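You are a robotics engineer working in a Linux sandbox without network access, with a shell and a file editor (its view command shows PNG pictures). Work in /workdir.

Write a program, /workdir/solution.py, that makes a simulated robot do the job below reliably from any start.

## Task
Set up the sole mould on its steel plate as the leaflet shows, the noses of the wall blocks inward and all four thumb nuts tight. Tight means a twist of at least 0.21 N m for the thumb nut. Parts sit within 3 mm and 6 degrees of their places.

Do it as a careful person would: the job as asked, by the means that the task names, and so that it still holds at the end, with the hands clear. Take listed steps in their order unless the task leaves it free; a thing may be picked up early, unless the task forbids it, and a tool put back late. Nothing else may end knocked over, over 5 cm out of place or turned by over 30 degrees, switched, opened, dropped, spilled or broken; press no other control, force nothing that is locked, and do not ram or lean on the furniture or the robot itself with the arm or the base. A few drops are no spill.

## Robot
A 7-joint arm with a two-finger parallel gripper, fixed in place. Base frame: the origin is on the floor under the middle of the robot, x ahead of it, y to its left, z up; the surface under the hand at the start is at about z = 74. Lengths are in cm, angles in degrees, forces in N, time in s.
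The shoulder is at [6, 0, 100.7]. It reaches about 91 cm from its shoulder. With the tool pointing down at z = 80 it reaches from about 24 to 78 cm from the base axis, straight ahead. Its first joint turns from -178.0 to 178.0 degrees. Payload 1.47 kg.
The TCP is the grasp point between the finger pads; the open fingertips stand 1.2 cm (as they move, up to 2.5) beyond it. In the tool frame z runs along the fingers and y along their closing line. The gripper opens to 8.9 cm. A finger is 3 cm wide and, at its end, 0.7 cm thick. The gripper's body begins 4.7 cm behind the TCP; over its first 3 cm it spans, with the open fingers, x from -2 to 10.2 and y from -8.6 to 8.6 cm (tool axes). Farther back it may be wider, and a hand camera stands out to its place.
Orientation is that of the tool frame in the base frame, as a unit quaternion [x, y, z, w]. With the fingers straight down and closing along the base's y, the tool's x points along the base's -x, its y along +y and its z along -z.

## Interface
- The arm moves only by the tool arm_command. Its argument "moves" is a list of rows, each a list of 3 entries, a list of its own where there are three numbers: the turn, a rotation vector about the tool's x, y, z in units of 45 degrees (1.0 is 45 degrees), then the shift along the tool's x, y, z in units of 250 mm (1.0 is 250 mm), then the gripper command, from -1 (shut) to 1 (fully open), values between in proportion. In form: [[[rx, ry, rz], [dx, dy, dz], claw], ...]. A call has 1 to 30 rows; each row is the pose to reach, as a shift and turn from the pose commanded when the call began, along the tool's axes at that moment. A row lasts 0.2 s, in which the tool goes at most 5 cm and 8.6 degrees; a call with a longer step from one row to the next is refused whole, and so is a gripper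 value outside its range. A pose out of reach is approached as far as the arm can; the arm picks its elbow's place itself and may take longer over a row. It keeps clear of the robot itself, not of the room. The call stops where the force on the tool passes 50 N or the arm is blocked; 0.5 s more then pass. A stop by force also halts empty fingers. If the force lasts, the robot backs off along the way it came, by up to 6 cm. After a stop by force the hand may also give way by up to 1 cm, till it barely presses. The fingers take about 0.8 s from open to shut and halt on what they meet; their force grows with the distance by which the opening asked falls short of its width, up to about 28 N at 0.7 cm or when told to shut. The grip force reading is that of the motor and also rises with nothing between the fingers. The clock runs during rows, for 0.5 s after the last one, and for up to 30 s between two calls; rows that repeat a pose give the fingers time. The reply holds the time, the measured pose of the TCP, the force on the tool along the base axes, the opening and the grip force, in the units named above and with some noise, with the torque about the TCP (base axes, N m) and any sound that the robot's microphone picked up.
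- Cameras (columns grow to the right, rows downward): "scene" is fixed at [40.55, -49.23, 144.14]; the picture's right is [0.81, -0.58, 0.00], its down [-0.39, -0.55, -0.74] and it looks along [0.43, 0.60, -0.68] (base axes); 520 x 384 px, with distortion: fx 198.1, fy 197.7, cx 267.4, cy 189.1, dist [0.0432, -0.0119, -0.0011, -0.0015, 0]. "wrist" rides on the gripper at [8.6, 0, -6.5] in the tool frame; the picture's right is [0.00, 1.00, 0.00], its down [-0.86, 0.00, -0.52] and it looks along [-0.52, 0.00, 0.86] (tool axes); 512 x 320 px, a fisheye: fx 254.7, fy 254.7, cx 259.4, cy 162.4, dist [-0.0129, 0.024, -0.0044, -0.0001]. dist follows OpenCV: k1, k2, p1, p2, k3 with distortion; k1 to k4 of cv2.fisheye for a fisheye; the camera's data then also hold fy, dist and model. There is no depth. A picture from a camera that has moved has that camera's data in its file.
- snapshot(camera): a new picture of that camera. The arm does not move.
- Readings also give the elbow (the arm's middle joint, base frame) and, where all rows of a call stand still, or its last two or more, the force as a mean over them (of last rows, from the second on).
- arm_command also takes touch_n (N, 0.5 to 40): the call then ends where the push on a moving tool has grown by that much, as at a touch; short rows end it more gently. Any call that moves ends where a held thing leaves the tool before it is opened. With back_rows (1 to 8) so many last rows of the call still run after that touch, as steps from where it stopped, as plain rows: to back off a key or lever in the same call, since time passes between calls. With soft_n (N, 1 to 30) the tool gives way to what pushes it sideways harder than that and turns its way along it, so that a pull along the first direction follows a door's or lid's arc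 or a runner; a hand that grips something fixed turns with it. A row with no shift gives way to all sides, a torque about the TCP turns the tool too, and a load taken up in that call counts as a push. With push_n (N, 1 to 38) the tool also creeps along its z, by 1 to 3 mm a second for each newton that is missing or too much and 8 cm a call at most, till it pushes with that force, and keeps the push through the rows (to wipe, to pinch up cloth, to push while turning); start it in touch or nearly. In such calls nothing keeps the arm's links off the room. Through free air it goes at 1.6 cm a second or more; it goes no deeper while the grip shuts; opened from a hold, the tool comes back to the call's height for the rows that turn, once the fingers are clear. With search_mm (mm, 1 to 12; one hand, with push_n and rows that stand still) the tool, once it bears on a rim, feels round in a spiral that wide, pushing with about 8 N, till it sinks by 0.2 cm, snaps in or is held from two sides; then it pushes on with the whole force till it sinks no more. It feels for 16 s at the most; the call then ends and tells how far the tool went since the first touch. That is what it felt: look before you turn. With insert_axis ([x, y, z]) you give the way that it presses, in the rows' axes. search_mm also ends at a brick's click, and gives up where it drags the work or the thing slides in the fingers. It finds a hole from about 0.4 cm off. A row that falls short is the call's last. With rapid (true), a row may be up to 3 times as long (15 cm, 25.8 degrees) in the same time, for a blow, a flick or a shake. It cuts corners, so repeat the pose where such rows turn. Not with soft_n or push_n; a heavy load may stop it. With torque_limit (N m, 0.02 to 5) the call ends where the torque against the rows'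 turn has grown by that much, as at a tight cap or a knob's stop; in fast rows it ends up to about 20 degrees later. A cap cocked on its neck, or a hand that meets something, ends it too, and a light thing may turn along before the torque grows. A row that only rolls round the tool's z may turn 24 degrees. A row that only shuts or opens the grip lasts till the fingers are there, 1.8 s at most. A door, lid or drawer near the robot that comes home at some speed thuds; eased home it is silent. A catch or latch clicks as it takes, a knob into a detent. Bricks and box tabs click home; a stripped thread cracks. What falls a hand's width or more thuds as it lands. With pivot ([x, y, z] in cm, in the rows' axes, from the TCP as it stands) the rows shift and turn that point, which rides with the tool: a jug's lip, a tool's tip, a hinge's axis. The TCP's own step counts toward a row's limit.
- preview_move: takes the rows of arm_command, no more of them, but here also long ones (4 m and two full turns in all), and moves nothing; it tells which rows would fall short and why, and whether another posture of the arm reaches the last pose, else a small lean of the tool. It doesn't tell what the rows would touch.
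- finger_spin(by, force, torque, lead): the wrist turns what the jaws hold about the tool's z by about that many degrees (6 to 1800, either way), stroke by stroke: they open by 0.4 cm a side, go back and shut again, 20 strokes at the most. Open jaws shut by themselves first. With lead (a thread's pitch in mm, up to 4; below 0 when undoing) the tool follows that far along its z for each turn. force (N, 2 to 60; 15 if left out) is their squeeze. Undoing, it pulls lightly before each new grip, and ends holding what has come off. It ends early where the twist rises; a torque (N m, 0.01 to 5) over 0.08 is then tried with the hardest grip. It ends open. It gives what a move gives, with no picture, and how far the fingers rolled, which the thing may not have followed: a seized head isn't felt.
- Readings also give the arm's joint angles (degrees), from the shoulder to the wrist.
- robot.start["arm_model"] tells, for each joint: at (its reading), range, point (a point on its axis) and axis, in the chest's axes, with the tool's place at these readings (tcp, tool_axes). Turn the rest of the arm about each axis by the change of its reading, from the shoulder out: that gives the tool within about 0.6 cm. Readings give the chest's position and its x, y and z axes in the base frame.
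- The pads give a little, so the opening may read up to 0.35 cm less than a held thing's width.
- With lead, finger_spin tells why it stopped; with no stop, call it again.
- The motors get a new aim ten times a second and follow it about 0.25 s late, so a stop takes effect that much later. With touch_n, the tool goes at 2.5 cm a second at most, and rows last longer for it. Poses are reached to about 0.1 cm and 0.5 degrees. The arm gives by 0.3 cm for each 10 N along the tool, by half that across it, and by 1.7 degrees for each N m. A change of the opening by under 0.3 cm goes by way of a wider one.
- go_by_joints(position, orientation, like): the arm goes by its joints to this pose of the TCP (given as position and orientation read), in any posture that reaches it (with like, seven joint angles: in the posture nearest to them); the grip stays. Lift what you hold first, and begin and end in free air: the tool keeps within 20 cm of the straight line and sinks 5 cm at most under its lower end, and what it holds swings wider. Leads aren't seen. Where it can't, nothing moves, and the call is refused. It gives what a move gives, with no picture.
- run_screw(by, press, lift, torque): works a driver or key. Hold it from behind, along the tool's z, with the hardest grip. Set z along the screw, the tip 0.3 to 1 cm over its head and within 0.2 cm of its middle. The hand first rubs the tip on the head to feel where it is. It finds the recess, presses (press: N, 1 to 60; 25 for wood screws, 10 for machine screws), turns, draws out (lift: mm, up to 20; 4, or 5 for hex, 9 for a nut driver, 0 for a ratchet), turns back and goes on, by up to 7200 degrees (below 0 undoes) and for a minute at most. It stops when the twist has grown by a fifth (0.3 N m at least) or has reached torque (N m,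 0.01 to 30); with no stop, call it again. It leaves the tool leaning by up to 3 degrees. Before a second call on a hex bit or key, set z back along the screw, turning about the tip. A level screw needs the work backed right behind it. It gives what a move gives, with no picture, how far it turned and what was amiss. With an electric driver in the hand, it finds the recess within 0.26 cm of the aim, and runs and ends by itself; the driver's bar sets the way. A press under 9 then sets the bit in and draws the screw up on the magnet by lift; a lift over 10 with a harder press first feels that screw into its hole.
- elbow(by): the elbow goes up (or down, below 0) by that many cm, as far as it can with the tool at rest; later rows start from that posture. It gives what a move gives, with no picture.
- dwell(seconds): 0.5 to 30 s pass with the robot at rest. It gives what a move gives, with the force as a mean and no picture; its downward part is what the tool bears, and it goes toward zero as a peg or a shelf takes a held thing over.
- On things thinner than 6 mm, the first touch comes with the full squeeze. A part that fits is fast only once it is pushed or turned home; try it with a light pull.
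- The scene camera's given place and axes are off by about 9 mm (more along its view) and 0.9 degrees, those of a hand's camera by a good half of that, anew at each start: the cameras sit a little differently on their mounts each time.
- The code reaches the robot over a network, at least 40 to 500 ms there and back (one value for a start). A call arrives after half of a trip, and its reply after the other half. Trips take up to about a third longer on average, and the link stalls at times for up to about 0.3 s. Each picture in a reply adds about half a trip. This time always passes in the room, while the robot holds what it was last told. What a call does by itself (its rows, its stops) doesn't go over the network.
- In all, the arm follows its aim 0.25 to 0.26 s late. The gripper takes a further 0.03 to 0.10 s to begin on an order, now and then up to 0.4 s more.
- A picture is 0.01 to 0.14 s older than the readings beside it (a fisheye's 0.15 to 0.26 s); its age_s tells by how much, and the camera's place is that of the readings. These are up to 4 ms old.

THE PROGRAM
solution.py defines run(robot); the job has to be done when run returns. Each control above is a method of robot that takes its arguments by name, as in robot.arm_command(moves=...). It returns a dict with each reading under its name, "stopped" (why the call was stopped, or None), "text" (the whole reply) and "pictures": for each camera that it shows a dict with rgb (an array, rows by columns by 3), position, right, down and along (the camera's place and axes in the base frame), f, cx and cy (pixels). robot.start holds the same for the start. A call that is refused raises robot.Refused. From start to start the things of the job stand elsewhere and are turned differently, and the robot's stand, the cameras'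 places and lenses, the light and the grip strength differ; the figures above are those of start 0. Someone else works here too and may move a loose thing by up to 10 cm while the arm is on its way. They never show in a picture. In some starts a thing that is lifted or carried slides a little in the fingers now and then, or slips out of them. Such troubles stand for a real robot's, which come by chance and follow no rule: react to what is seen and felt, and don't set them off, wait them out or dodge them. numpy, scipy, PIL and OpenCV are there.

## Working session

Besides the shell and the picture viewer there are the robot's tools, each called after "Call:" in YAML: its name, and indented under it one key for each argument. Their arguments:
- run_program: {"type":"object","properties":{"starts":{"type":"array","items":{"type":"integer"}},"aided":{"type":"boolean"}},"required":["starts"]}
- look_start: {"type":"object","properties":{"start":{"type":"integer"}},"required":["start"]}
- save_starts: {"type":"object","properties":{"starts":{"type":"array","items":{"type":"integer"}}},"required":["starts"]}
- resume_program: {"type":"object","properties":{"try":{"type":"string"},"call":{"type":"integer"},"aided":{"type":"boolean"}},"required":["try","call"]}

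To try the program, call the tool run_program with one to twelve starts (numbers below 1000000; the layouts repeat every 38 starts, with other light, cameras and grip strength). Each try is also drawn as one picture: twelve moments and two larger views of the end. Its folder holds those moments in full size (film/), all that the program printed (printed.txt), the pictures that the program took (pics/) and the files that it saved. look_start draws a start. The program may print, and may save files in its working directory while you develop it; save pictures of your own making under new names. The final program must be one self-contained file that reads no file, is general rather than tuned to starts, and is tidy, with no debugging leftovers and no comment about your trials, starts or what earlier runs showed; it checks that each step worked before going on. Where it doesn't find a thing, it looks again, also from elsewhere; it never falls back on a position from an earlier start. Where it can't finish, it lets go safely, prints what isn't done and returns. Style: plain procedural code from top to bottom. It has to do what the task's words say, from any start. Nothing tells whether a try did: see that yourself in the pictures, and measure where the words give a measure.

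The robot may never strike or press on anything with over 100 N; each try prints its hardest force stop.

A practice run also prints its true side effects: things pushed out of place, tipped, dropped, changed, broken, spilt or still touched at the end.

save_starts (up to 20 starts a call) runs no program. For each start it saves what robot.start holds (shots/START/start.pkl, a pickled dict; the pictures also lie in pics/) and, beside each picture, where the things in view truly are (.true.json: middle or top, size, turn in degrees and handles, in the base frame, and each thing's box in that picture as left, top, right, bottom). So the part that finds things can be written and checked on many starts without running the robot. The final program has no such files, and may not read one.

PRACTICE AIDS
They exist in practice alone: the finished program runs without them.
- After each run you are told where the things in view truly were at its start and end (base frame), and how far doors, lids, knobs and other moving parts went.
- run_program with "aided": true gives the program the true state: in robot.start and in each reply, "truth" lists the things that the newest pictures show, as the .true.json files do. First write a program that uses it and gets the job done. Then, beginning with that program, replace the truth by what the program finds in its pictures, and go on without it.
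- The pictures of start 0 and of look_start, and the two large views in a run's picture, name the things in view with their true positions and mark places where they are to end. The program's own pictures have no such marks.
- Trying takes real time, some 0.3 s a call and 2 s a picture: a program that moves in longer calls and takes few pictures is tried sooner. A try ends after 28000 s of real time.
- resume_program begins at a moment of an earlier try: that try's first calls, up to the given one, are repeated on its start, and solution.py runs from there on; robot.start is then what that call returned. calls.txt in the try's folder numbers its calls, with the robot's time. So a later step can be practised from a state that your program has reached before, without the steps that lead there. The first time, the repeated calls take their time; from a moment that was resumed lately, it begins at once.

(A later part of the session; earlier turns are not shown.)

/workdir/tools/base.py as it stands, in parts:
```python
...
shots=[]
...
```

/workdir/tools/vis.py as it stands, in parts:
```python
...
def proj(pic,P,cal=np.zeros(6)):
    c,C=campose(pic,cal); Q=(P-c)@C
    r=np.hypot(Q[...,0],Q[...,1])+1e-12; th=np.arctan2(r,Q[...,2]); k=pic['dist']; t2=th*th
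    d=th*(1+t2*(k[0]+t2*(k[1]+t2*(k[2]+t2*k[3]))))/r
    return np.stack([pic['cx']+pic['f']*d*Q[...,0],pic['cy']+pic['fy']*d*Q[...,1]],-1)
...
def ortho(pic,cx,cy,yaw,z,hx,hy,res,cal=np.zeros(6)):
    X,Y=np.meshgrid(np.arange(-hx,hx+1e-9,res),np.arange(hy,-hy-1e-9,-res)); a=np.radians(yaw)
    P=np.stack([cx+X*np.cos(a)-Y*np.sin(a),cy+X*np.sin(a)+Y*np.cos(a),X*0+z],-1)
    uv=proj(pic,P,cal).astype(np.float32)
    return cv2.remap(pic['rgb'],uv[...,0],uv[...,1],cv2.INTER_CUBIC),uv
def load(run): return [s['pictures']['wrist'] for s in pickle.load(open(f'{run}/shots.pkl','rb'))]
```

View /workdir/tmp/a.png

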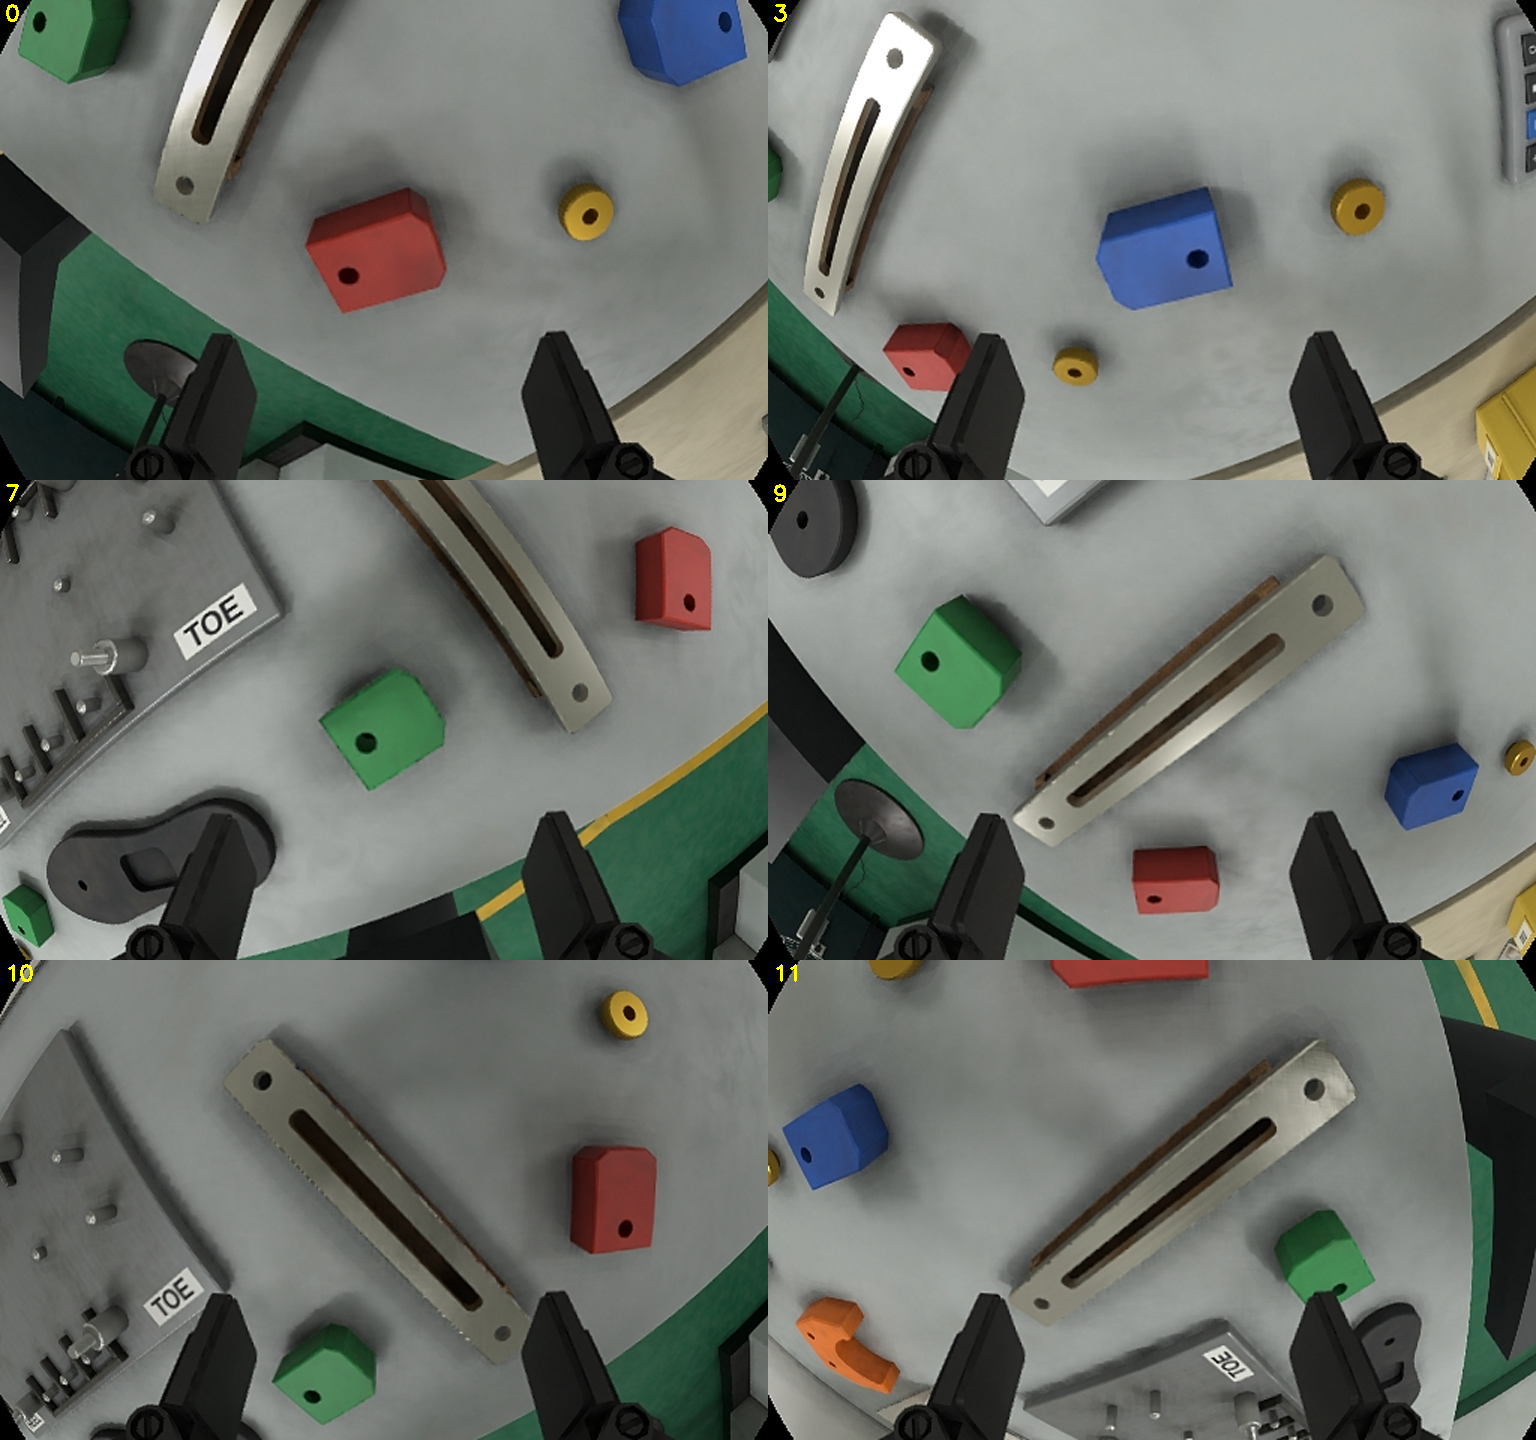

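```bash
cd /workdir; cat > tmp/o.py <<'E'
import sys; sys.path.insert(0,'tools')
from vis import *
cal=np.load('tmp/cal3.npy'); A=load('runs/005_start3'); B=load('runs/006_start3')
def o(pic,x,y,yaw,z,hx,hy,res=0.0125):
    im=ortho(pic,x,y,yaw,z,hx,hy,res,cal)[0][:,:,::-1].copy()
    for i in range(-int(hx),int(hx)+1):
        for j in range(-int(hy),int(hy)+1):
            cv2.circle(im,(int(round((i+hx)/res)),int(round((hy-j)/res))),3 if i==0 or j==0 else 1,(255,0,255),-1)
    return im
r=0.02
row1=np.hstack([o(B[0],35.3,-32.2,61,76.8,3,3.5,r),o(B[3],52.8,-34.5,-110,76.8,3,3.5,r),o(B[7],34.9,-13.9,8,76.8,3,3.5,r),o(A[21],27.4,40.4,-94,75.4,3,3.5,r),o(A[25],38.8,37.7,0,75.5,2,3.5,r)])
row2=np.hstack([o(A[25],50.7,37,-69,76.8,5,5.5,r),o(A[29],73,-24.4,-35,76.8,5,5.5,r)])
row3=o(A[17],33.1,5.9,84,75.3,12,4.5,r); row4=o(B[10],40.8,-21.6,11,75.8,12,2.5,r)
rows=[row1,row2,row3,row4];W=max(x.shape[1] for x in rows)
cv2.imwrite('tmp/a.png',np.vstack([np.pad(x,((0,0),(0,W-x.shape[1]),(0,0))) for x in rows]))
E
python3 tmp/o.py
```

```text
(no output)
```

View /workdir/tmp/a.png

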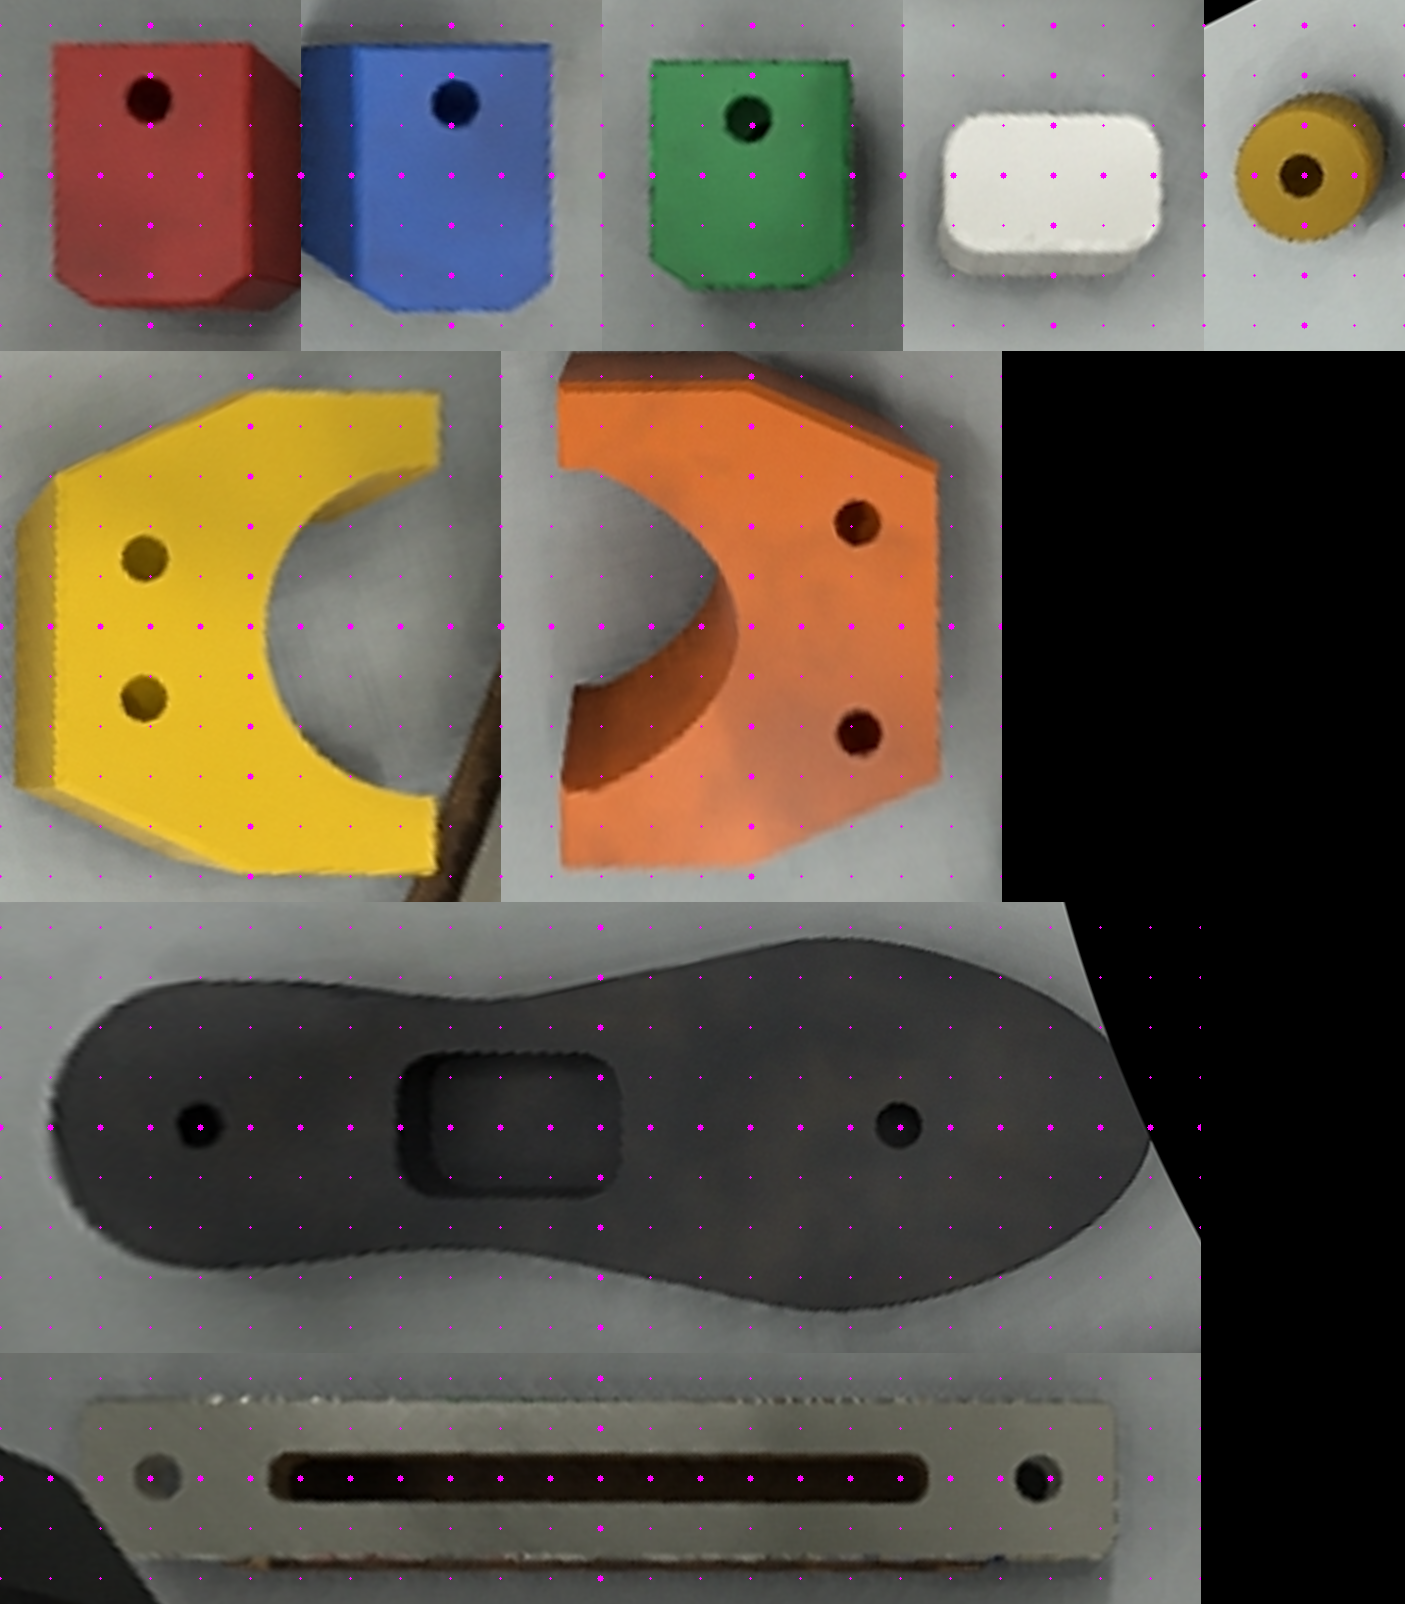

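```bash
cd /workdir; cat > tmp/p.py <<'E'
import sys; sys.path.insert(0,'tools')
from vis import *
cal=np.load('tmp/cal3.npy'); A=load('runs/005_start3')
a=np.radians(-86); Rp=np.array([[np.cos(a),-np.sin(a),0],[np.sin(a),np.cos(a),0],[0,0,1]]); t=np.array([50.6,5.9,74])
def W(P): return np.array(P,float)@Rp.T+t
def circ(x,y,r,z): u=np.linspace(0,6.283,24); return np.c_[x+r*np.cos(u),y+r*np.sin(u),u*0+z]
def rect(x0,x1,y0,y1,z):
    c=np.array([[x0,y0,z],[x1,y0,z],[x1,y1,z],[x0,y1,z],[x0,y0,z]]); return np.vstack([np.linspace(p,q,20) for p,q in zip(c,c[1:])])
L=[rect(-17,17,-10,10,1.2),rect(-16.2,-11.6,-9.2,-7.6,1.2),rect(11.6,16.2,-9.2,-7.6,1.2)]
for s in (1,-1):
    L+=[circ(-13.9,1.4*s,.4,1.2),circ(-13.9,1.4*s,.4,3.2),circ(13.9,2.1*s,.4,1.2),circ(13.9,2.1*s,.4,3.2)]
    for x in (-4.7,0,4.7): L+=[circ(x,7.7*s,.4,1.2),circ(x,7.7*s,.4,2.8)]
    for x in (-8.8,8.8): L+=[circ(x,7.5*s,.9,1.2),circ(x,7.5*s,.9,4.0),circ(x,7.5*s,.4,6.2)]
    for x in (-7.05,-2.35,2.35,7.05): L+=[rect(x-.22,x+.22,5.4*s,9*s,2.0)]
    L+=[rect(-7.27,7.27,9*s,9.5*s,2.0)]
for x in (-8,6): L+=[circ(x,0,.4,1.2),circ(x,0,.4,2.2)]
def crop(i,P,hw=80,hh=55,sc=6):
    p=A[i]; c=np.round(proj(p,W(P),cal)).astype(int); x0=np.clip(c[0]-hw,0,512-2*hw); y0=np.clip(c[1]-hh,0,320-2*hh)
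    im=cv2.resize(p['rgb'][y0:y0+2*hh,x0:x0+2*hw,::-1],None,fx=sc,fy=sc,interpolation=cv2.INTER_CUBIC)
    for l in L:
        uv=(proj(p,W(l),cal)-[x0,y0]+.5)*sc-.5
        cv2.polylines(im,[np.round(uv*16).astype(np.int32)],False,(0,0,255),1,cv2.LINE_AA,4)
    return im
ims=[crop(14,[-6,-7.5,3]),crop(15,[-11,-4,3]),crop(12,[-11,2,2]),crop(13,[2,-7,2])]
cv2.imwrite('tmp/a.png',np.vstack([np.hstack(ims[:2]),np.hstack(ims[2:])]))
E
python3 tmp/p.py
```

```text
(no output)
```

View /workdir/tmp/a.png

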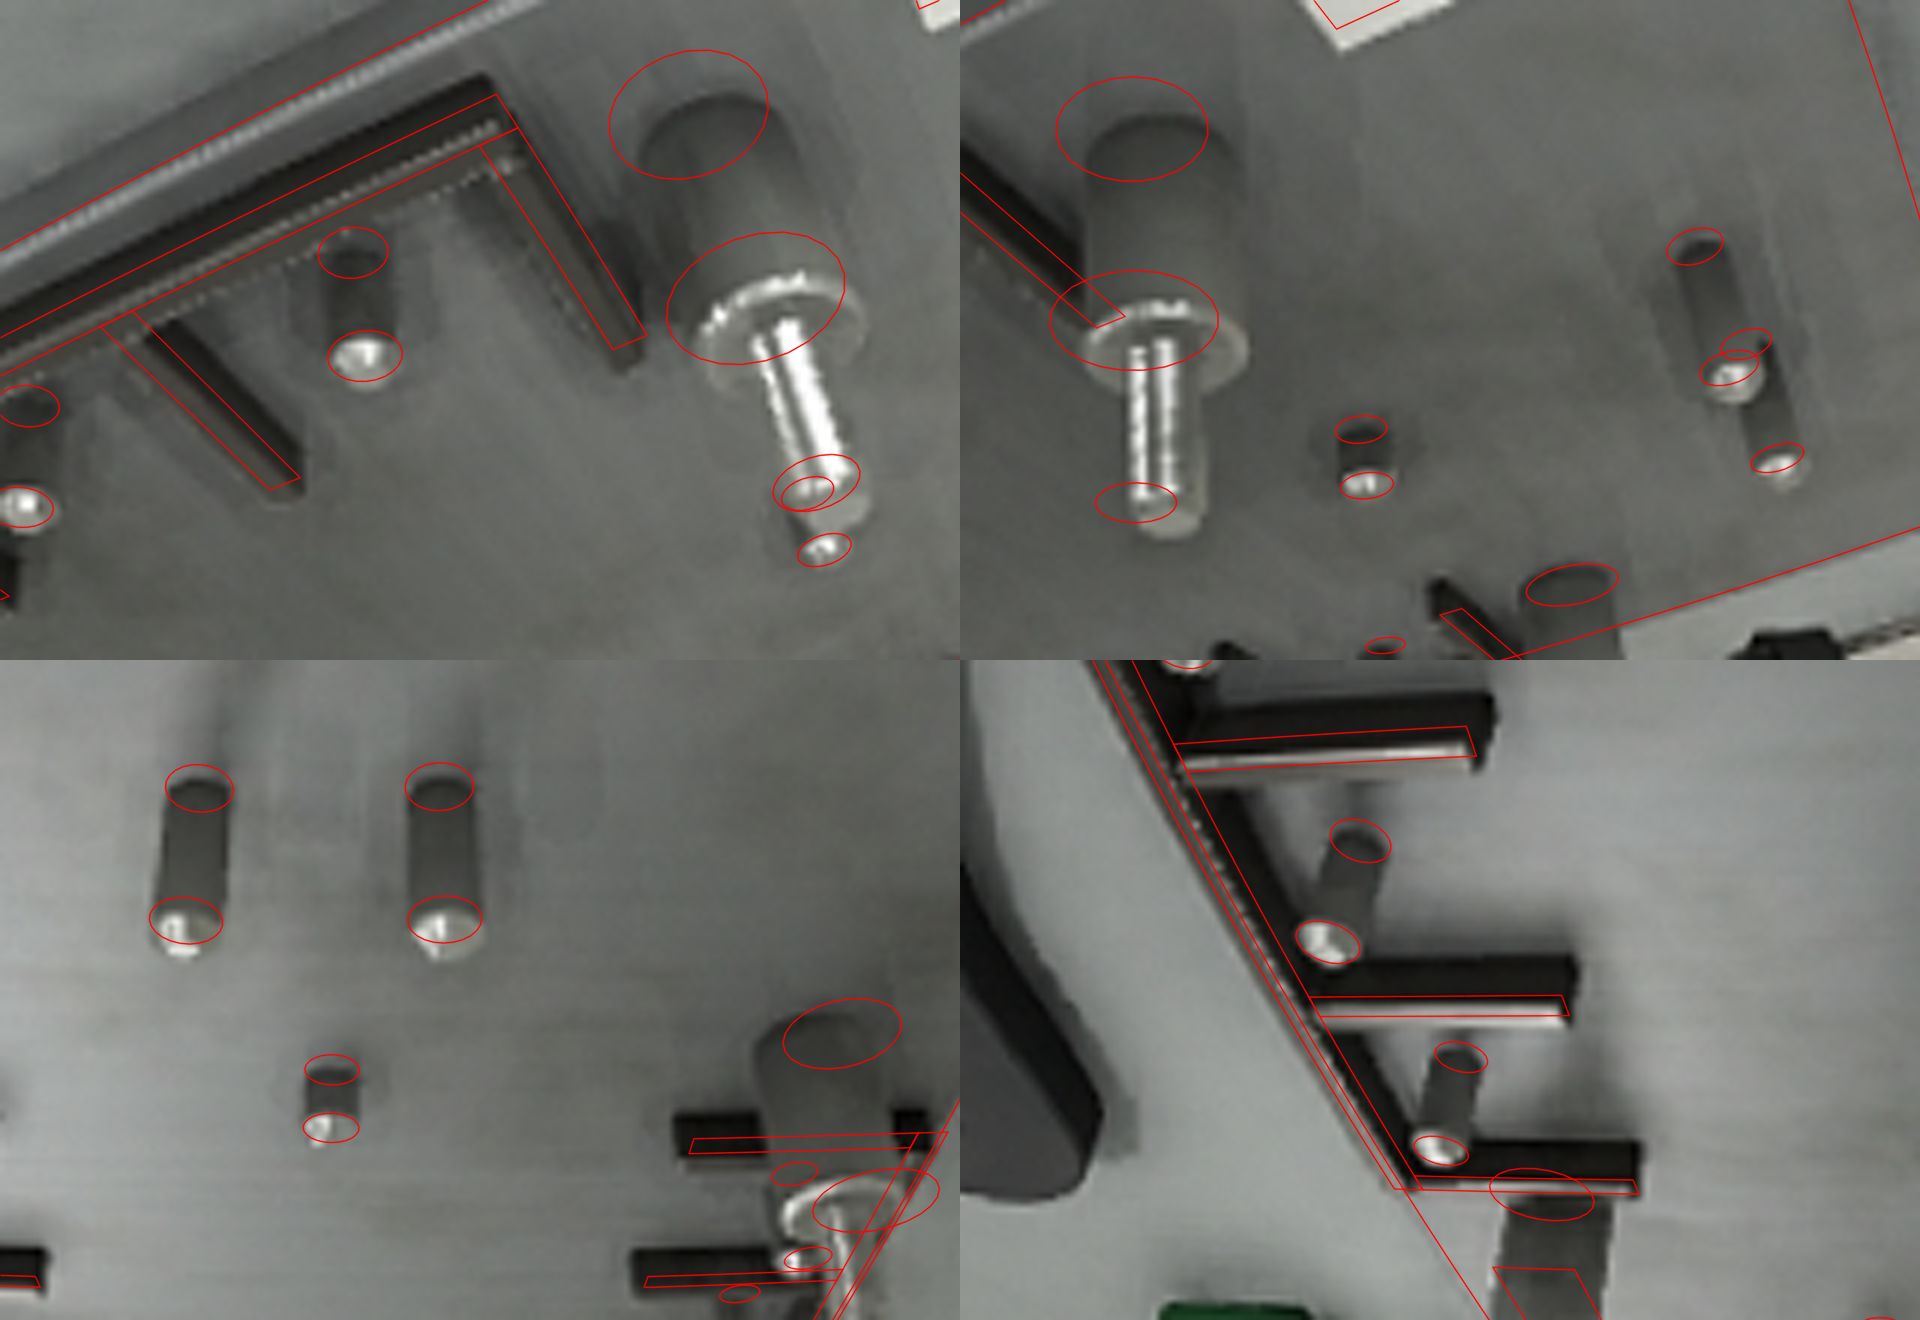

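```bash
cd /workdir; cat > tools/core.py <<'E'
import cv2
import numpy as np
from scipy.spatial.transform import Rotation

def wrap(angle):
    return (angle + 180) % 360 - 180

def turn(vector):
    return Rotation.from_rotvec(vector, degrees=True).as_matrix()

def pose(x=0, y=0, z=0, yaw=0):
    matrix = np.eye(4)
    matrix[:3, :3] = turn([0, 0, yaw])
    matrix[:3, 3] = x, y, z
    return matrix

def twist(six):
    matrix = np.eye(4)
    matrix[:3, :3] = turn(six[3:])
    matrix[:3, 3] = six[:3]
    return matrix

def apply(matrix, points):
    return np.asarray(points, float) @ matrix[:3, :3].T + matrix[:3, 3]

inv = np.linalg.inv

def ring(x, y, radius, count=20):
    angle = np.arange(count) * 2 * np.pi / count
    return np.c_[x + radius * np.cos(angle), y + radius * np.sin(angle)]

def box(x0, x1, y0, y1):
    (x0, x1), (y0, y1) = sorted((x0, x1)), sorted((y0, y1))
    return np.array([(x0, y0), (x1, y0), (x1, y1), (x0, y1)], float)

def rounded(x, half_x, half_y, radius):
    corners = []
    for quarter, (sx, sy) in enumerate([(1, 1), (-1, 1), (-1, -1), (1, -1)]):
        angle = np.radians(90 * quarter + np.linspace(5, 85, 5))
        corners.append(np.c_[x + sx * (half_x - radius) + radius * np.cos(angle),
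                             sy * (half_y - radius) + radius * np.sin(angle)])
    return np.vstack(corners)

def mirrored(half):
    half = np.array(half, float)
    other = half[half[:, 1] != 0][::-1] * [1, -1]
    whole = np.vstack([half, other])
    return whole if cv2.contourArea(whole.astype(np.float32), True) > 0 else whole[::-1]

TOP, FOOT, UPRIGHT, FLAT = range(4)
CELL = 0.04

def solid(prisms, hollows=(), step=0.2, counts=None):
    rows = []
    for index, (outline, low, high) in enumerate(list(prisms) + [(h[::-1], z, z) for h, z in hollows]):
        sides = np.roll(outline, -1, 0) - outline
        lengths = np.linalg.norm(sides, axis=1)
        along = sides / lengths[:, None]
        normals = along[:, ::-1] * [1, -1]
        for i, corner in enumerate(outline):
            count = max(1, round(lengths[i] / step)) if counts is None else counts[0](index, i, max(1, round(lengths[i] / step)))
            for k in range(count):
                point = corner + sides[i] * (k + 0.5) / count
                for sort, z in [(TOP, high), (FOOT, low)] if high > low else [(FLAT, high)]:
                    rows.append([*point, z, *along[i], 0, *normals[i], *normals[i], high - low, sort, index])
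            n = int((high - low) / step) if counts is None else counts[0](index, -1, int((high - low) / step))
            for z in np.linspace(low, high, n + 1)[1:-1]:
                rows.append([*corner, z, 0, 0, 1, *normals[i], *normals[i - 1], high - low, UPRIGHT, index])
    rows = np.array(rows)
    extent = np.abs(rows[:, :2]).max(0) + 0.5
    relief = np.zeros((2 * extent[::-1] / CELL).astype(int), np.float32)
    for outline, low, high in sorted(prisms, key=lambda prism: prism[2]):
        cv2.fillPoly(relief, [np.round((outline + extent) / CELL).astype(np.int32)], float(high))
    return dict(points=rows[:, :3], along=rows[:, 3:6], normal=rows[:, 6:8], before=rows[:, 8:10], wall=rows[:, 10],
                sort=rows[:, 11], index=rows[:, 12], extent=extent, relief=cv2.erode(relief, np.ones((5, 5))), height=relief.max(),
                prisms=prisms, hollows=hollows)

def sample(image, x, y):
    x = np.asarray(x, np.float32); shape = x.shape
    y = np.asarray(y, np.float32)
    out = cv2.remap(image, x.reshape(shape[0], -1), y.reshape(shape[0], -1), cv2.INTER_LINEAR)
    return out.reshape(shape + image.shape[2:])

def hidden(shape, points, eye):
    rise = np.clip((shape['height'] - points[:, 2]) / np.maximum(eye[2] - points[:, 2], 1e-3), 0, 1)
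    ray = points[:, None] + (eye - points)[:, None] * (rise[:, None] * np.linspace(0, 1, int(10 * shape['height'])))[..., None]
    cells = (ray[..., :2] + shape['extent']) / CELL
    return (sample(shape['relief'], cells[..., 0], cells[..., 1]) > ray[..., 2] + 0.05).any(1)

def visible_edges(shape, eye):
    points, sort = shape['points'], shape['sort']
    toward = eye - points
    facing = (toward[:, :2] * shape['normal']).sum(1)
    facing_before = (toward[:, :2] * shape['before']).sum(1)
    wall_px = 255 * shape['wall'] * facing / (toward ** 2).sum(1)
    chosen = ((sort == FLAT) | (sort == TOP) & ((facing <= 0) | (wall_px > 3.5)) | (sort == FOOT) & (facing > 0)
              | (sort == UPRIGHT) & (facing * facing_before < 0))
    chosen[chosen] = ~hidden(shape, points[chosen], eye)
    return chosen

def make_view(picture, mount):
    given = np.eye(4)
    given[:3, :3] = Rotation.from_matrix(np.array([picture['right'], picture['down'], picture['along']]).T).as_matrix()
    given[:3, 3] = picture['position']
    return dict(given=given, camera=given @ mount, lens=picture, image=picture['rgb'].astype(np.float32))

def project(view, points):
    lens = view['lens']
    local = apply(inv(view['camera']), points)
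    radius = np.hypot(local[..., 0], local[..., 1]) + 1e-9
    angle = np.arctan2(radius, local[..., 2])
    scale = angle * np.polyval([*lens['dist'][::-1], 1], np.minimum(angle, 1.5) ** 2) / radius
    return np.stack([lens['cx'] + lens['f'] * scale * local[..., 0], lens['cy'] + lens['fy'] * scale * local[..., 1]], -1)

def seek_edges(view, points, along, reach):
    pixels = project(view, points)
    tangent = project(view, points + 0.01 * along) - pixels
    tangent /= np.linalg.norm(tangent, axis=1, keepdims=True) + 1e-12
    normal = tangent[:, ::-1] * [1, -1]
    offsets = np.arange(-reach - 1, reach + 1.01, 0.25)
    grid = (pixels[:, None, None] + normal[:, None, None] * offsets[:, None, None]
            + tangent[:, None, None] * np.array([-1.2, -0.4, 0.4, 1.2])[:, None])
    profile = sample(view['image'], grid[..., 0], grid[..., 1]).mean(2)
    slope = np.linalg.norm(profile[:, 6:] - profile[:, :-6], axis=2)
    offsets = offsets[3:-3]
    peaks = (slope[:, 1:-1] >= slope[:, :-2]) & (slope[:, 1:-1] > slope[:, 2:])
    merit = peaks * np.sqrt(slope[:, 1:-1]) * np.exp(-0.5 * (offsets[1:-1] / reach) ** 2)
    best = merit.argmax(1) + 1
    before, peak, after = (slope[np.arange(len(best)), best + k] for k in (-1, 0, 1))
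    shift = offsets[best] + 0.125 * (before - after) / np.minimum(before - 2 * peak + after, -1e-6)
    size = view['image'].shape[1::-1]
    inside = ((pixels > 6) & (pixels < np.subtract(size, 7))).all(1)
    found = inside & (merit.max(1) > 0) & (peak > 8)
    return pixels + normal * shift[:, None] * found[:, None], normal, np.where(found, peak, 0), inside
E
cat > tmp/p2.py <<'E'
import sys; sys.path.insert(0,'tools')
from core import *; import vis
from scipy.optimize import least_squares
cal=np.load('tmp/cal3.npy'); A=vis.load('runs/005_start3')
P=dict(x=50.6,y=5.9,z=74,yaw=-86,hx=13.9,hy=1.4,hz=2.1,tx=13.9,ty=2.1,bx=4.7,by=7.6,bz=1.5,px=8.8,py=7.2,pz=2.9,pr=.9,sr=.4,sz=5.0,rw=.22,ry0=5.3,ry1=8.85,ry2=9.35,rz=.9,s0=-8,s1=6,s0z=.9,r=.4,l0=11.4,l1=16.3,l2=-9.3,l3=-7.6,m0=11.4,m1=16.3)
K=list(P); cache={}
def cnt(i,j,n): return cache.setdefault((i,j),n)
def model(v):
    p=dict(zip(K,v)); T=1.2
    L=[(box(-p['l1'],-p['l0'],p['l2'],p['l3']),T,T),(box(p['m0'],p['m1'],p['l2'],p['l3']),T,T)]
    for s in (1,-1):
        L+=[(ring(-p['hx'],p['hy']*s,p['r']),T,T+p['hz']),(ring(p['tx'],p['ty']*s,p['r']),T,T+p['hz'])]
        for x in (-1,0,1): L+=[(ring(x*p['bx'],p['by']*s,p['r']),T,T+p['bz'])]
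        for x in (-1,1): L+=[(ring(x*p['px'],p['py']*s,p['pr']),T,T+p['pz']),(ring(x*p['px'],p['py']*s,p['sr']),T+p['pz'],T+p['sz'])]
        for x in (-1.5,-.5,.5,1.5): L+=[(box(x*p['bx']-p['rw'],x*p['bx']+p['rw'],p['ry0']*s,(p['ry1']+.2)*s),T,T+p['rz'])]
        e=1.5*p['bx']+p['rw']; L+=[(box(-e,e,p['ry1']*s,p['ry2']*s),T,T+p['rz'])]
    for x in ('s0','s1'): L+=[(ring(p[x],0,p['r']),T,T+p['s0z'])]
    return solid(L,counts=[cnt]),pose(p['x'],p['y'],p['z'],p['yaw'])
v=np.array([P[k] for k in K],float); v=np.r_[v,cal[:3],np.degrees(cal[3:])]
I=list(range(16))
def pts(v):
    sh,T=model(v[:-6]); return sh,T,apply(T,sh['points'])
for it,reach in enumerate([4,3,2,2,1.5,1.5]):
    sh,T,X=pts(v); obs=[]
    for i in I:
        vw=make_view(A[i],twist(v[-6:])); ch=np.nonzero(visible_edges(sh,apply(inv(T),vw['camera'][:3,3])))[0]
        q,n,w,_=seek_edges(vw,X[ch],sh['along'][ch]@T[:3,:3].T,reach); ok=w>10
        obs.append((vw,ch[ok],q[ok],n[ok],np.minimum(w[ok]/40,1)))
    def res(v):
        X=pts(v)[2]; out=[]
        for vw,ch,q,n,w in obs:
            vw['camera']=vw['given']@twist(v[-6:]); out.append(((project(vw,X[ch])-q)*n).sum(1))
        return np.concatenate(out)
    r0=res(v); J=np.array([(res(v+1e-3*e)-r0)/1e-3 for e in np.eye(len(v))]).T; w0=np.concatenate([o[4] for o in obs])
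    d=np.zeros(len(v))
    for _ in range(10):
        r=r0+J@d; w=w0/(1+(r/(reach/3))**2)**2; d=-np.linalg.solve(J.T@(J*w[:,None])+np.eye(len(v)),J.T@(w*r0))
    v+=d; print(reach,len(r),np.median(abs(r)).round(3))
print({k:round(float(x),2) for k,x in zip(K,v)},v[-6:].round(3),cal[:3].round(3),np.degrees(cal[3:]).round(3))
E
time python3 tmp/p2.py
```

```text
4 26049 0.427
3 26050 0.333
2 25611 0.281
2 25536 0.278
1.5 25032 0.262
1.5 24960 0.26
{'x': 50.54, 'y': 5.94, 'z': 74.22, 'yaw': -86.27, 'hx': 13.89, 'hy': 1.4, 'hz': 1.99, 'tx': 13.89, 'ty': 2.1, 'bx': 4.6, 'by': 7.59, 'bz': 1.4, 'px': 8.8, 'py': 7.0, 'pz': 2.73, 'pr': 0.9, 'sr': 0.37, 'sz': 4.71, 'rw': 0.22, 'ry0': 5.24, 'ry1': 8.87, 'ry2': 9.39, 'rz': 0.82, 's0': -7.99, 's1': 5.99, 's0z': 0.81, 'r': 0.39, 'l0': 11.49, 'l1': 16.1, 'l2': -9.1, 'l3': -7.49, 'm0': 11.5, 'm1': 16.12} [ 0.039 -0.429 -0.052 -0.287  0.128  0.41 ] [ 0.063 -0.391 -0.06 ] [-0.224  0.059  0.421]
real	0m28.525s
user	0m29.237s
sys	0m0.613s
```

```bash
cd /workdir
python3 - <<'E'
import json,pickle,numpy as np,cv2
def poly(t):
    q=np.array(t['centre'][:2]); b=np.radians(t['yaw']); u=np.array([np.cos(b),np.sin(b)]); v=np.array([-u[1],u[0]])
    c=np.array([q+u*i*t['size'][0]/2+v*j*t['size'][1]/2 for i,j in [(1,1),(1,-1),(-1,-1),(-1,1),(1,1)]])
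    return np.vstack([np.linspace(a,b,40) for a,b in zip(c,c[1:])])
for s in range(20):
    th={}
    for c in ['scene','wrist']:
        for t in json.load(open(f'shots/{s}/pics/000_{c}.true.json'))['things']:
            th[(t['name'],tuple(t['centre']))]=t
    th=list(th.values()); p=[t for t in th if t['name']=='mould plate'][0]
    c=np.array(p['centre'][:2]); a=np.radians(p['yaw']); ex=np.array([np.cos(a),np.sin(a)]); ey=np.array([-ex[1],ex[0]])
    R=lambda x,y:np.linalg.norm(c+x*ex+y*ey-[6,0])
    g=sorted((round(float(np.linalg.norm(poly(u)[:,None]-poly(v)[None],axis=2).min()),1),u['name'][:5],v['name'][:5]) for i,u in enumerate(th) for v in th[:i])
    print(s,'post %.1f blk %.1f'%(max(R(x,y) for x in(-8.8,8.8) for y in(-7,7)),max(R(x,y) for x in(-4.6,4.6) for y in(-6.2,6.2))),g[:2],[(t['name'][:4],int(np.hypot(t['centre'][0]-6,t['centre'][1]))) for t in th if np.hypot(t['centre'][0]-6,t['centre'][1])>70])
E
```

```text
0 post 68.1 blk 66.5 [(2.5, 'slott', 'mould'), (3.6, 'green', 'blue ')] [('arch', 71), ('heel', 74), ('blue', 72)]
1 post 71.0 blk 69.6 [(2.1, 'arch ', 'sole '), (2.3, 'slott', 'mould')] [('heel', 72), ('toe ', 81), ('red ', 72)]
2 post 63.2 blk 61.6 [(2.0, 'arch ', 'mould'), (2.4, 'slott', 'blue ')] [('toe ', 82), ('red ', 82), ('thum', 70)]
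3 post 53.2 blk 51.6 [(1.9, 'sole ', 'mould'), (1.9, 'thumb', 'arch ')] [('toe ', 71), ('red ', 71)]
4 post 60.8 blk 59.3 [(2.3, 'slott', 'toe p'), (2.3, 'thumb', 'sole ')] [('red ', 72), ('gree', 70), ('thum', 72)]
5 post 73.5 blk 71.8 [(1.8, 'thumb', 'green'), (1.9, 'green', 'blue ')] [('arch', 73), ('heel', 76), ('toe ', 82), ('red ', 70)]
6 post 67.4 blk 65.8 [(3.0, 'green', 'red w'), (3.0, 'slott', 'red w')] [('toe ', 75), ('red ', 80)]
7 post 55.6 blk 53.9 [(1.9, 'blue ', 'red w'), (1.9, 'thumb', 'red w')] []
8 post 56.4 blk 55.0 [(1.8, 'sole ', 'mould'), (2.5, 'thumb', 'heel ')] [('thum', 73)]
9 post 53.8 blk 51.9 [(2.3, 'slott', 'mould'), (2.3, 'slott', 'mould')] [('toe ', 74)]
10 post 59.7 blk 58.4 [(1.9, 'slott', 'heel '), (2.0, 'thumb', 'thumb')] []
11 post 67.2 blk 65.9 [(1.9, 'green', 'arch '), (2.3, 'thumb', 'mould')] [('heel', 72), ('toe ', 78), ('blue', 70), ('thum', 73)]
12 post 62.8 blk 60.7 [(2.6, 'blue ', 'red w'), (2.7, 'arch ', 'sole ')] [('toe ', 84), ('red ', 84)]
13 post 65.8 blk 63.5 [(1.9, 'sole ', 'mould'), (2.1, 'thumb', 'slott')] [('toe ', 75), ('blue', 82), ('thum', 76)]
14 post 59.9 blk 57.6 [(1.9, 'slott', 'arch '), (2.0, 'slott', 'green')] [('heel', 70), ('toe ', 71), ('blue', 70), ('blue', 70)]
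15 post 63.8 blk 62.2 [(1.8, 'slott', 'red w'), (2.0, 'thumb', 'slott')] [('heel', 75), ('toe ', 72)]
16 post 62.1 blk 59.4 [(1.5, 'slott', 'sole '), (2.0, 'green', 'sole ')] [('toe ', 82), ('red ', 80)]
17 post 59.7 blk 57.5 [(2.0, 'thumb', 'green'), (2.9, 'green', 'red w')] [('toe ', 79), ('red ', 73)]
18 post 60.1 blk 58.4 [(2.5, 'slott', 'mould'), (2.6, 'slott', 'mould')] [('heel', 70), ('toe ', 78), ('blue', 70)]
19 post 62.6 blk 61.1 [(1.9, 'slott', 'mould'), (2.7, 'slott', 'green')] [('red ', 71), ('blue', 70), ('blue', 70), ('thum', 72)]
```

```bash
cd /workdir; cat > tmp/f.py <<'E'
import sys; sys.path.insert(0,'tools')
from core import *; import pickle
sh=pickle.load(open('runs/007_start3/shots.pkl','rb'))
M=twist([0.039,-0.429,-0.052,-0.287,0.128,0.41]); ims=[]
for i in [0,3,5,7]:
    r=sh[i]; v=make_view(r['pictures']['wrist'],M); T=np.eye(4); T[:3,:3]=Rotation.from_quat(r['orientation']).as_matrix(); T[:3,3]=r['position']
    print((inv(T)@v['given'])[:3,3].round(3),Rotation.from_matrix((inv(T)@v['given'])[:3,:3]).as_rotvec(degrees=True).round(2))
    g=r['finger_gap']; e=-2.97+np.sqrt(5.5**2-(g/2-.9)**2)
    im=cv2.resize((255*(v['image'][160:,:,::-1]/255)**.5).astype(np.uint8),None,fx=3,fy=3,interpolation=cv2.INTER_CUBIC)
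    for s in (1,-1):
        for dz in range(0,5):
            P=np.array([[1.5,s*g/2,e-dz],[1.5,s*(g/2+.7),e-dz],[-1.5,s*(g/2+.7),e-dz],[-1.5,s*g/2,e-dz]])
            uv=(project(v,apply(T,P))-[0,160]+.5)*3-.5; cv2.polylines(im,[np.round(uv*16).astype(np.int32)],True,(0,0,255),1,cv2.LINE_AA,4)
    ims.append(im[:,200:-200])
cv2.imwrite('tmp/a.png',np.vstack(ims[:3]))
E
python3 tmp/f.py
```

```text
Traceback (most recent call last):
  File "/workdir/tmp/f.py", line 6, in <module>
    r=sh[i]; v=make_view(r['pictures']['wrist'],M); T=np.eye(4); T[:3,:3]=Rotation.from_quat(r['orientation']).as_matrix(); T[:3,3]=r['position']
                                                                                             ~^^^^^^^^^^^^^^^
KeyError: 'orientation'
```

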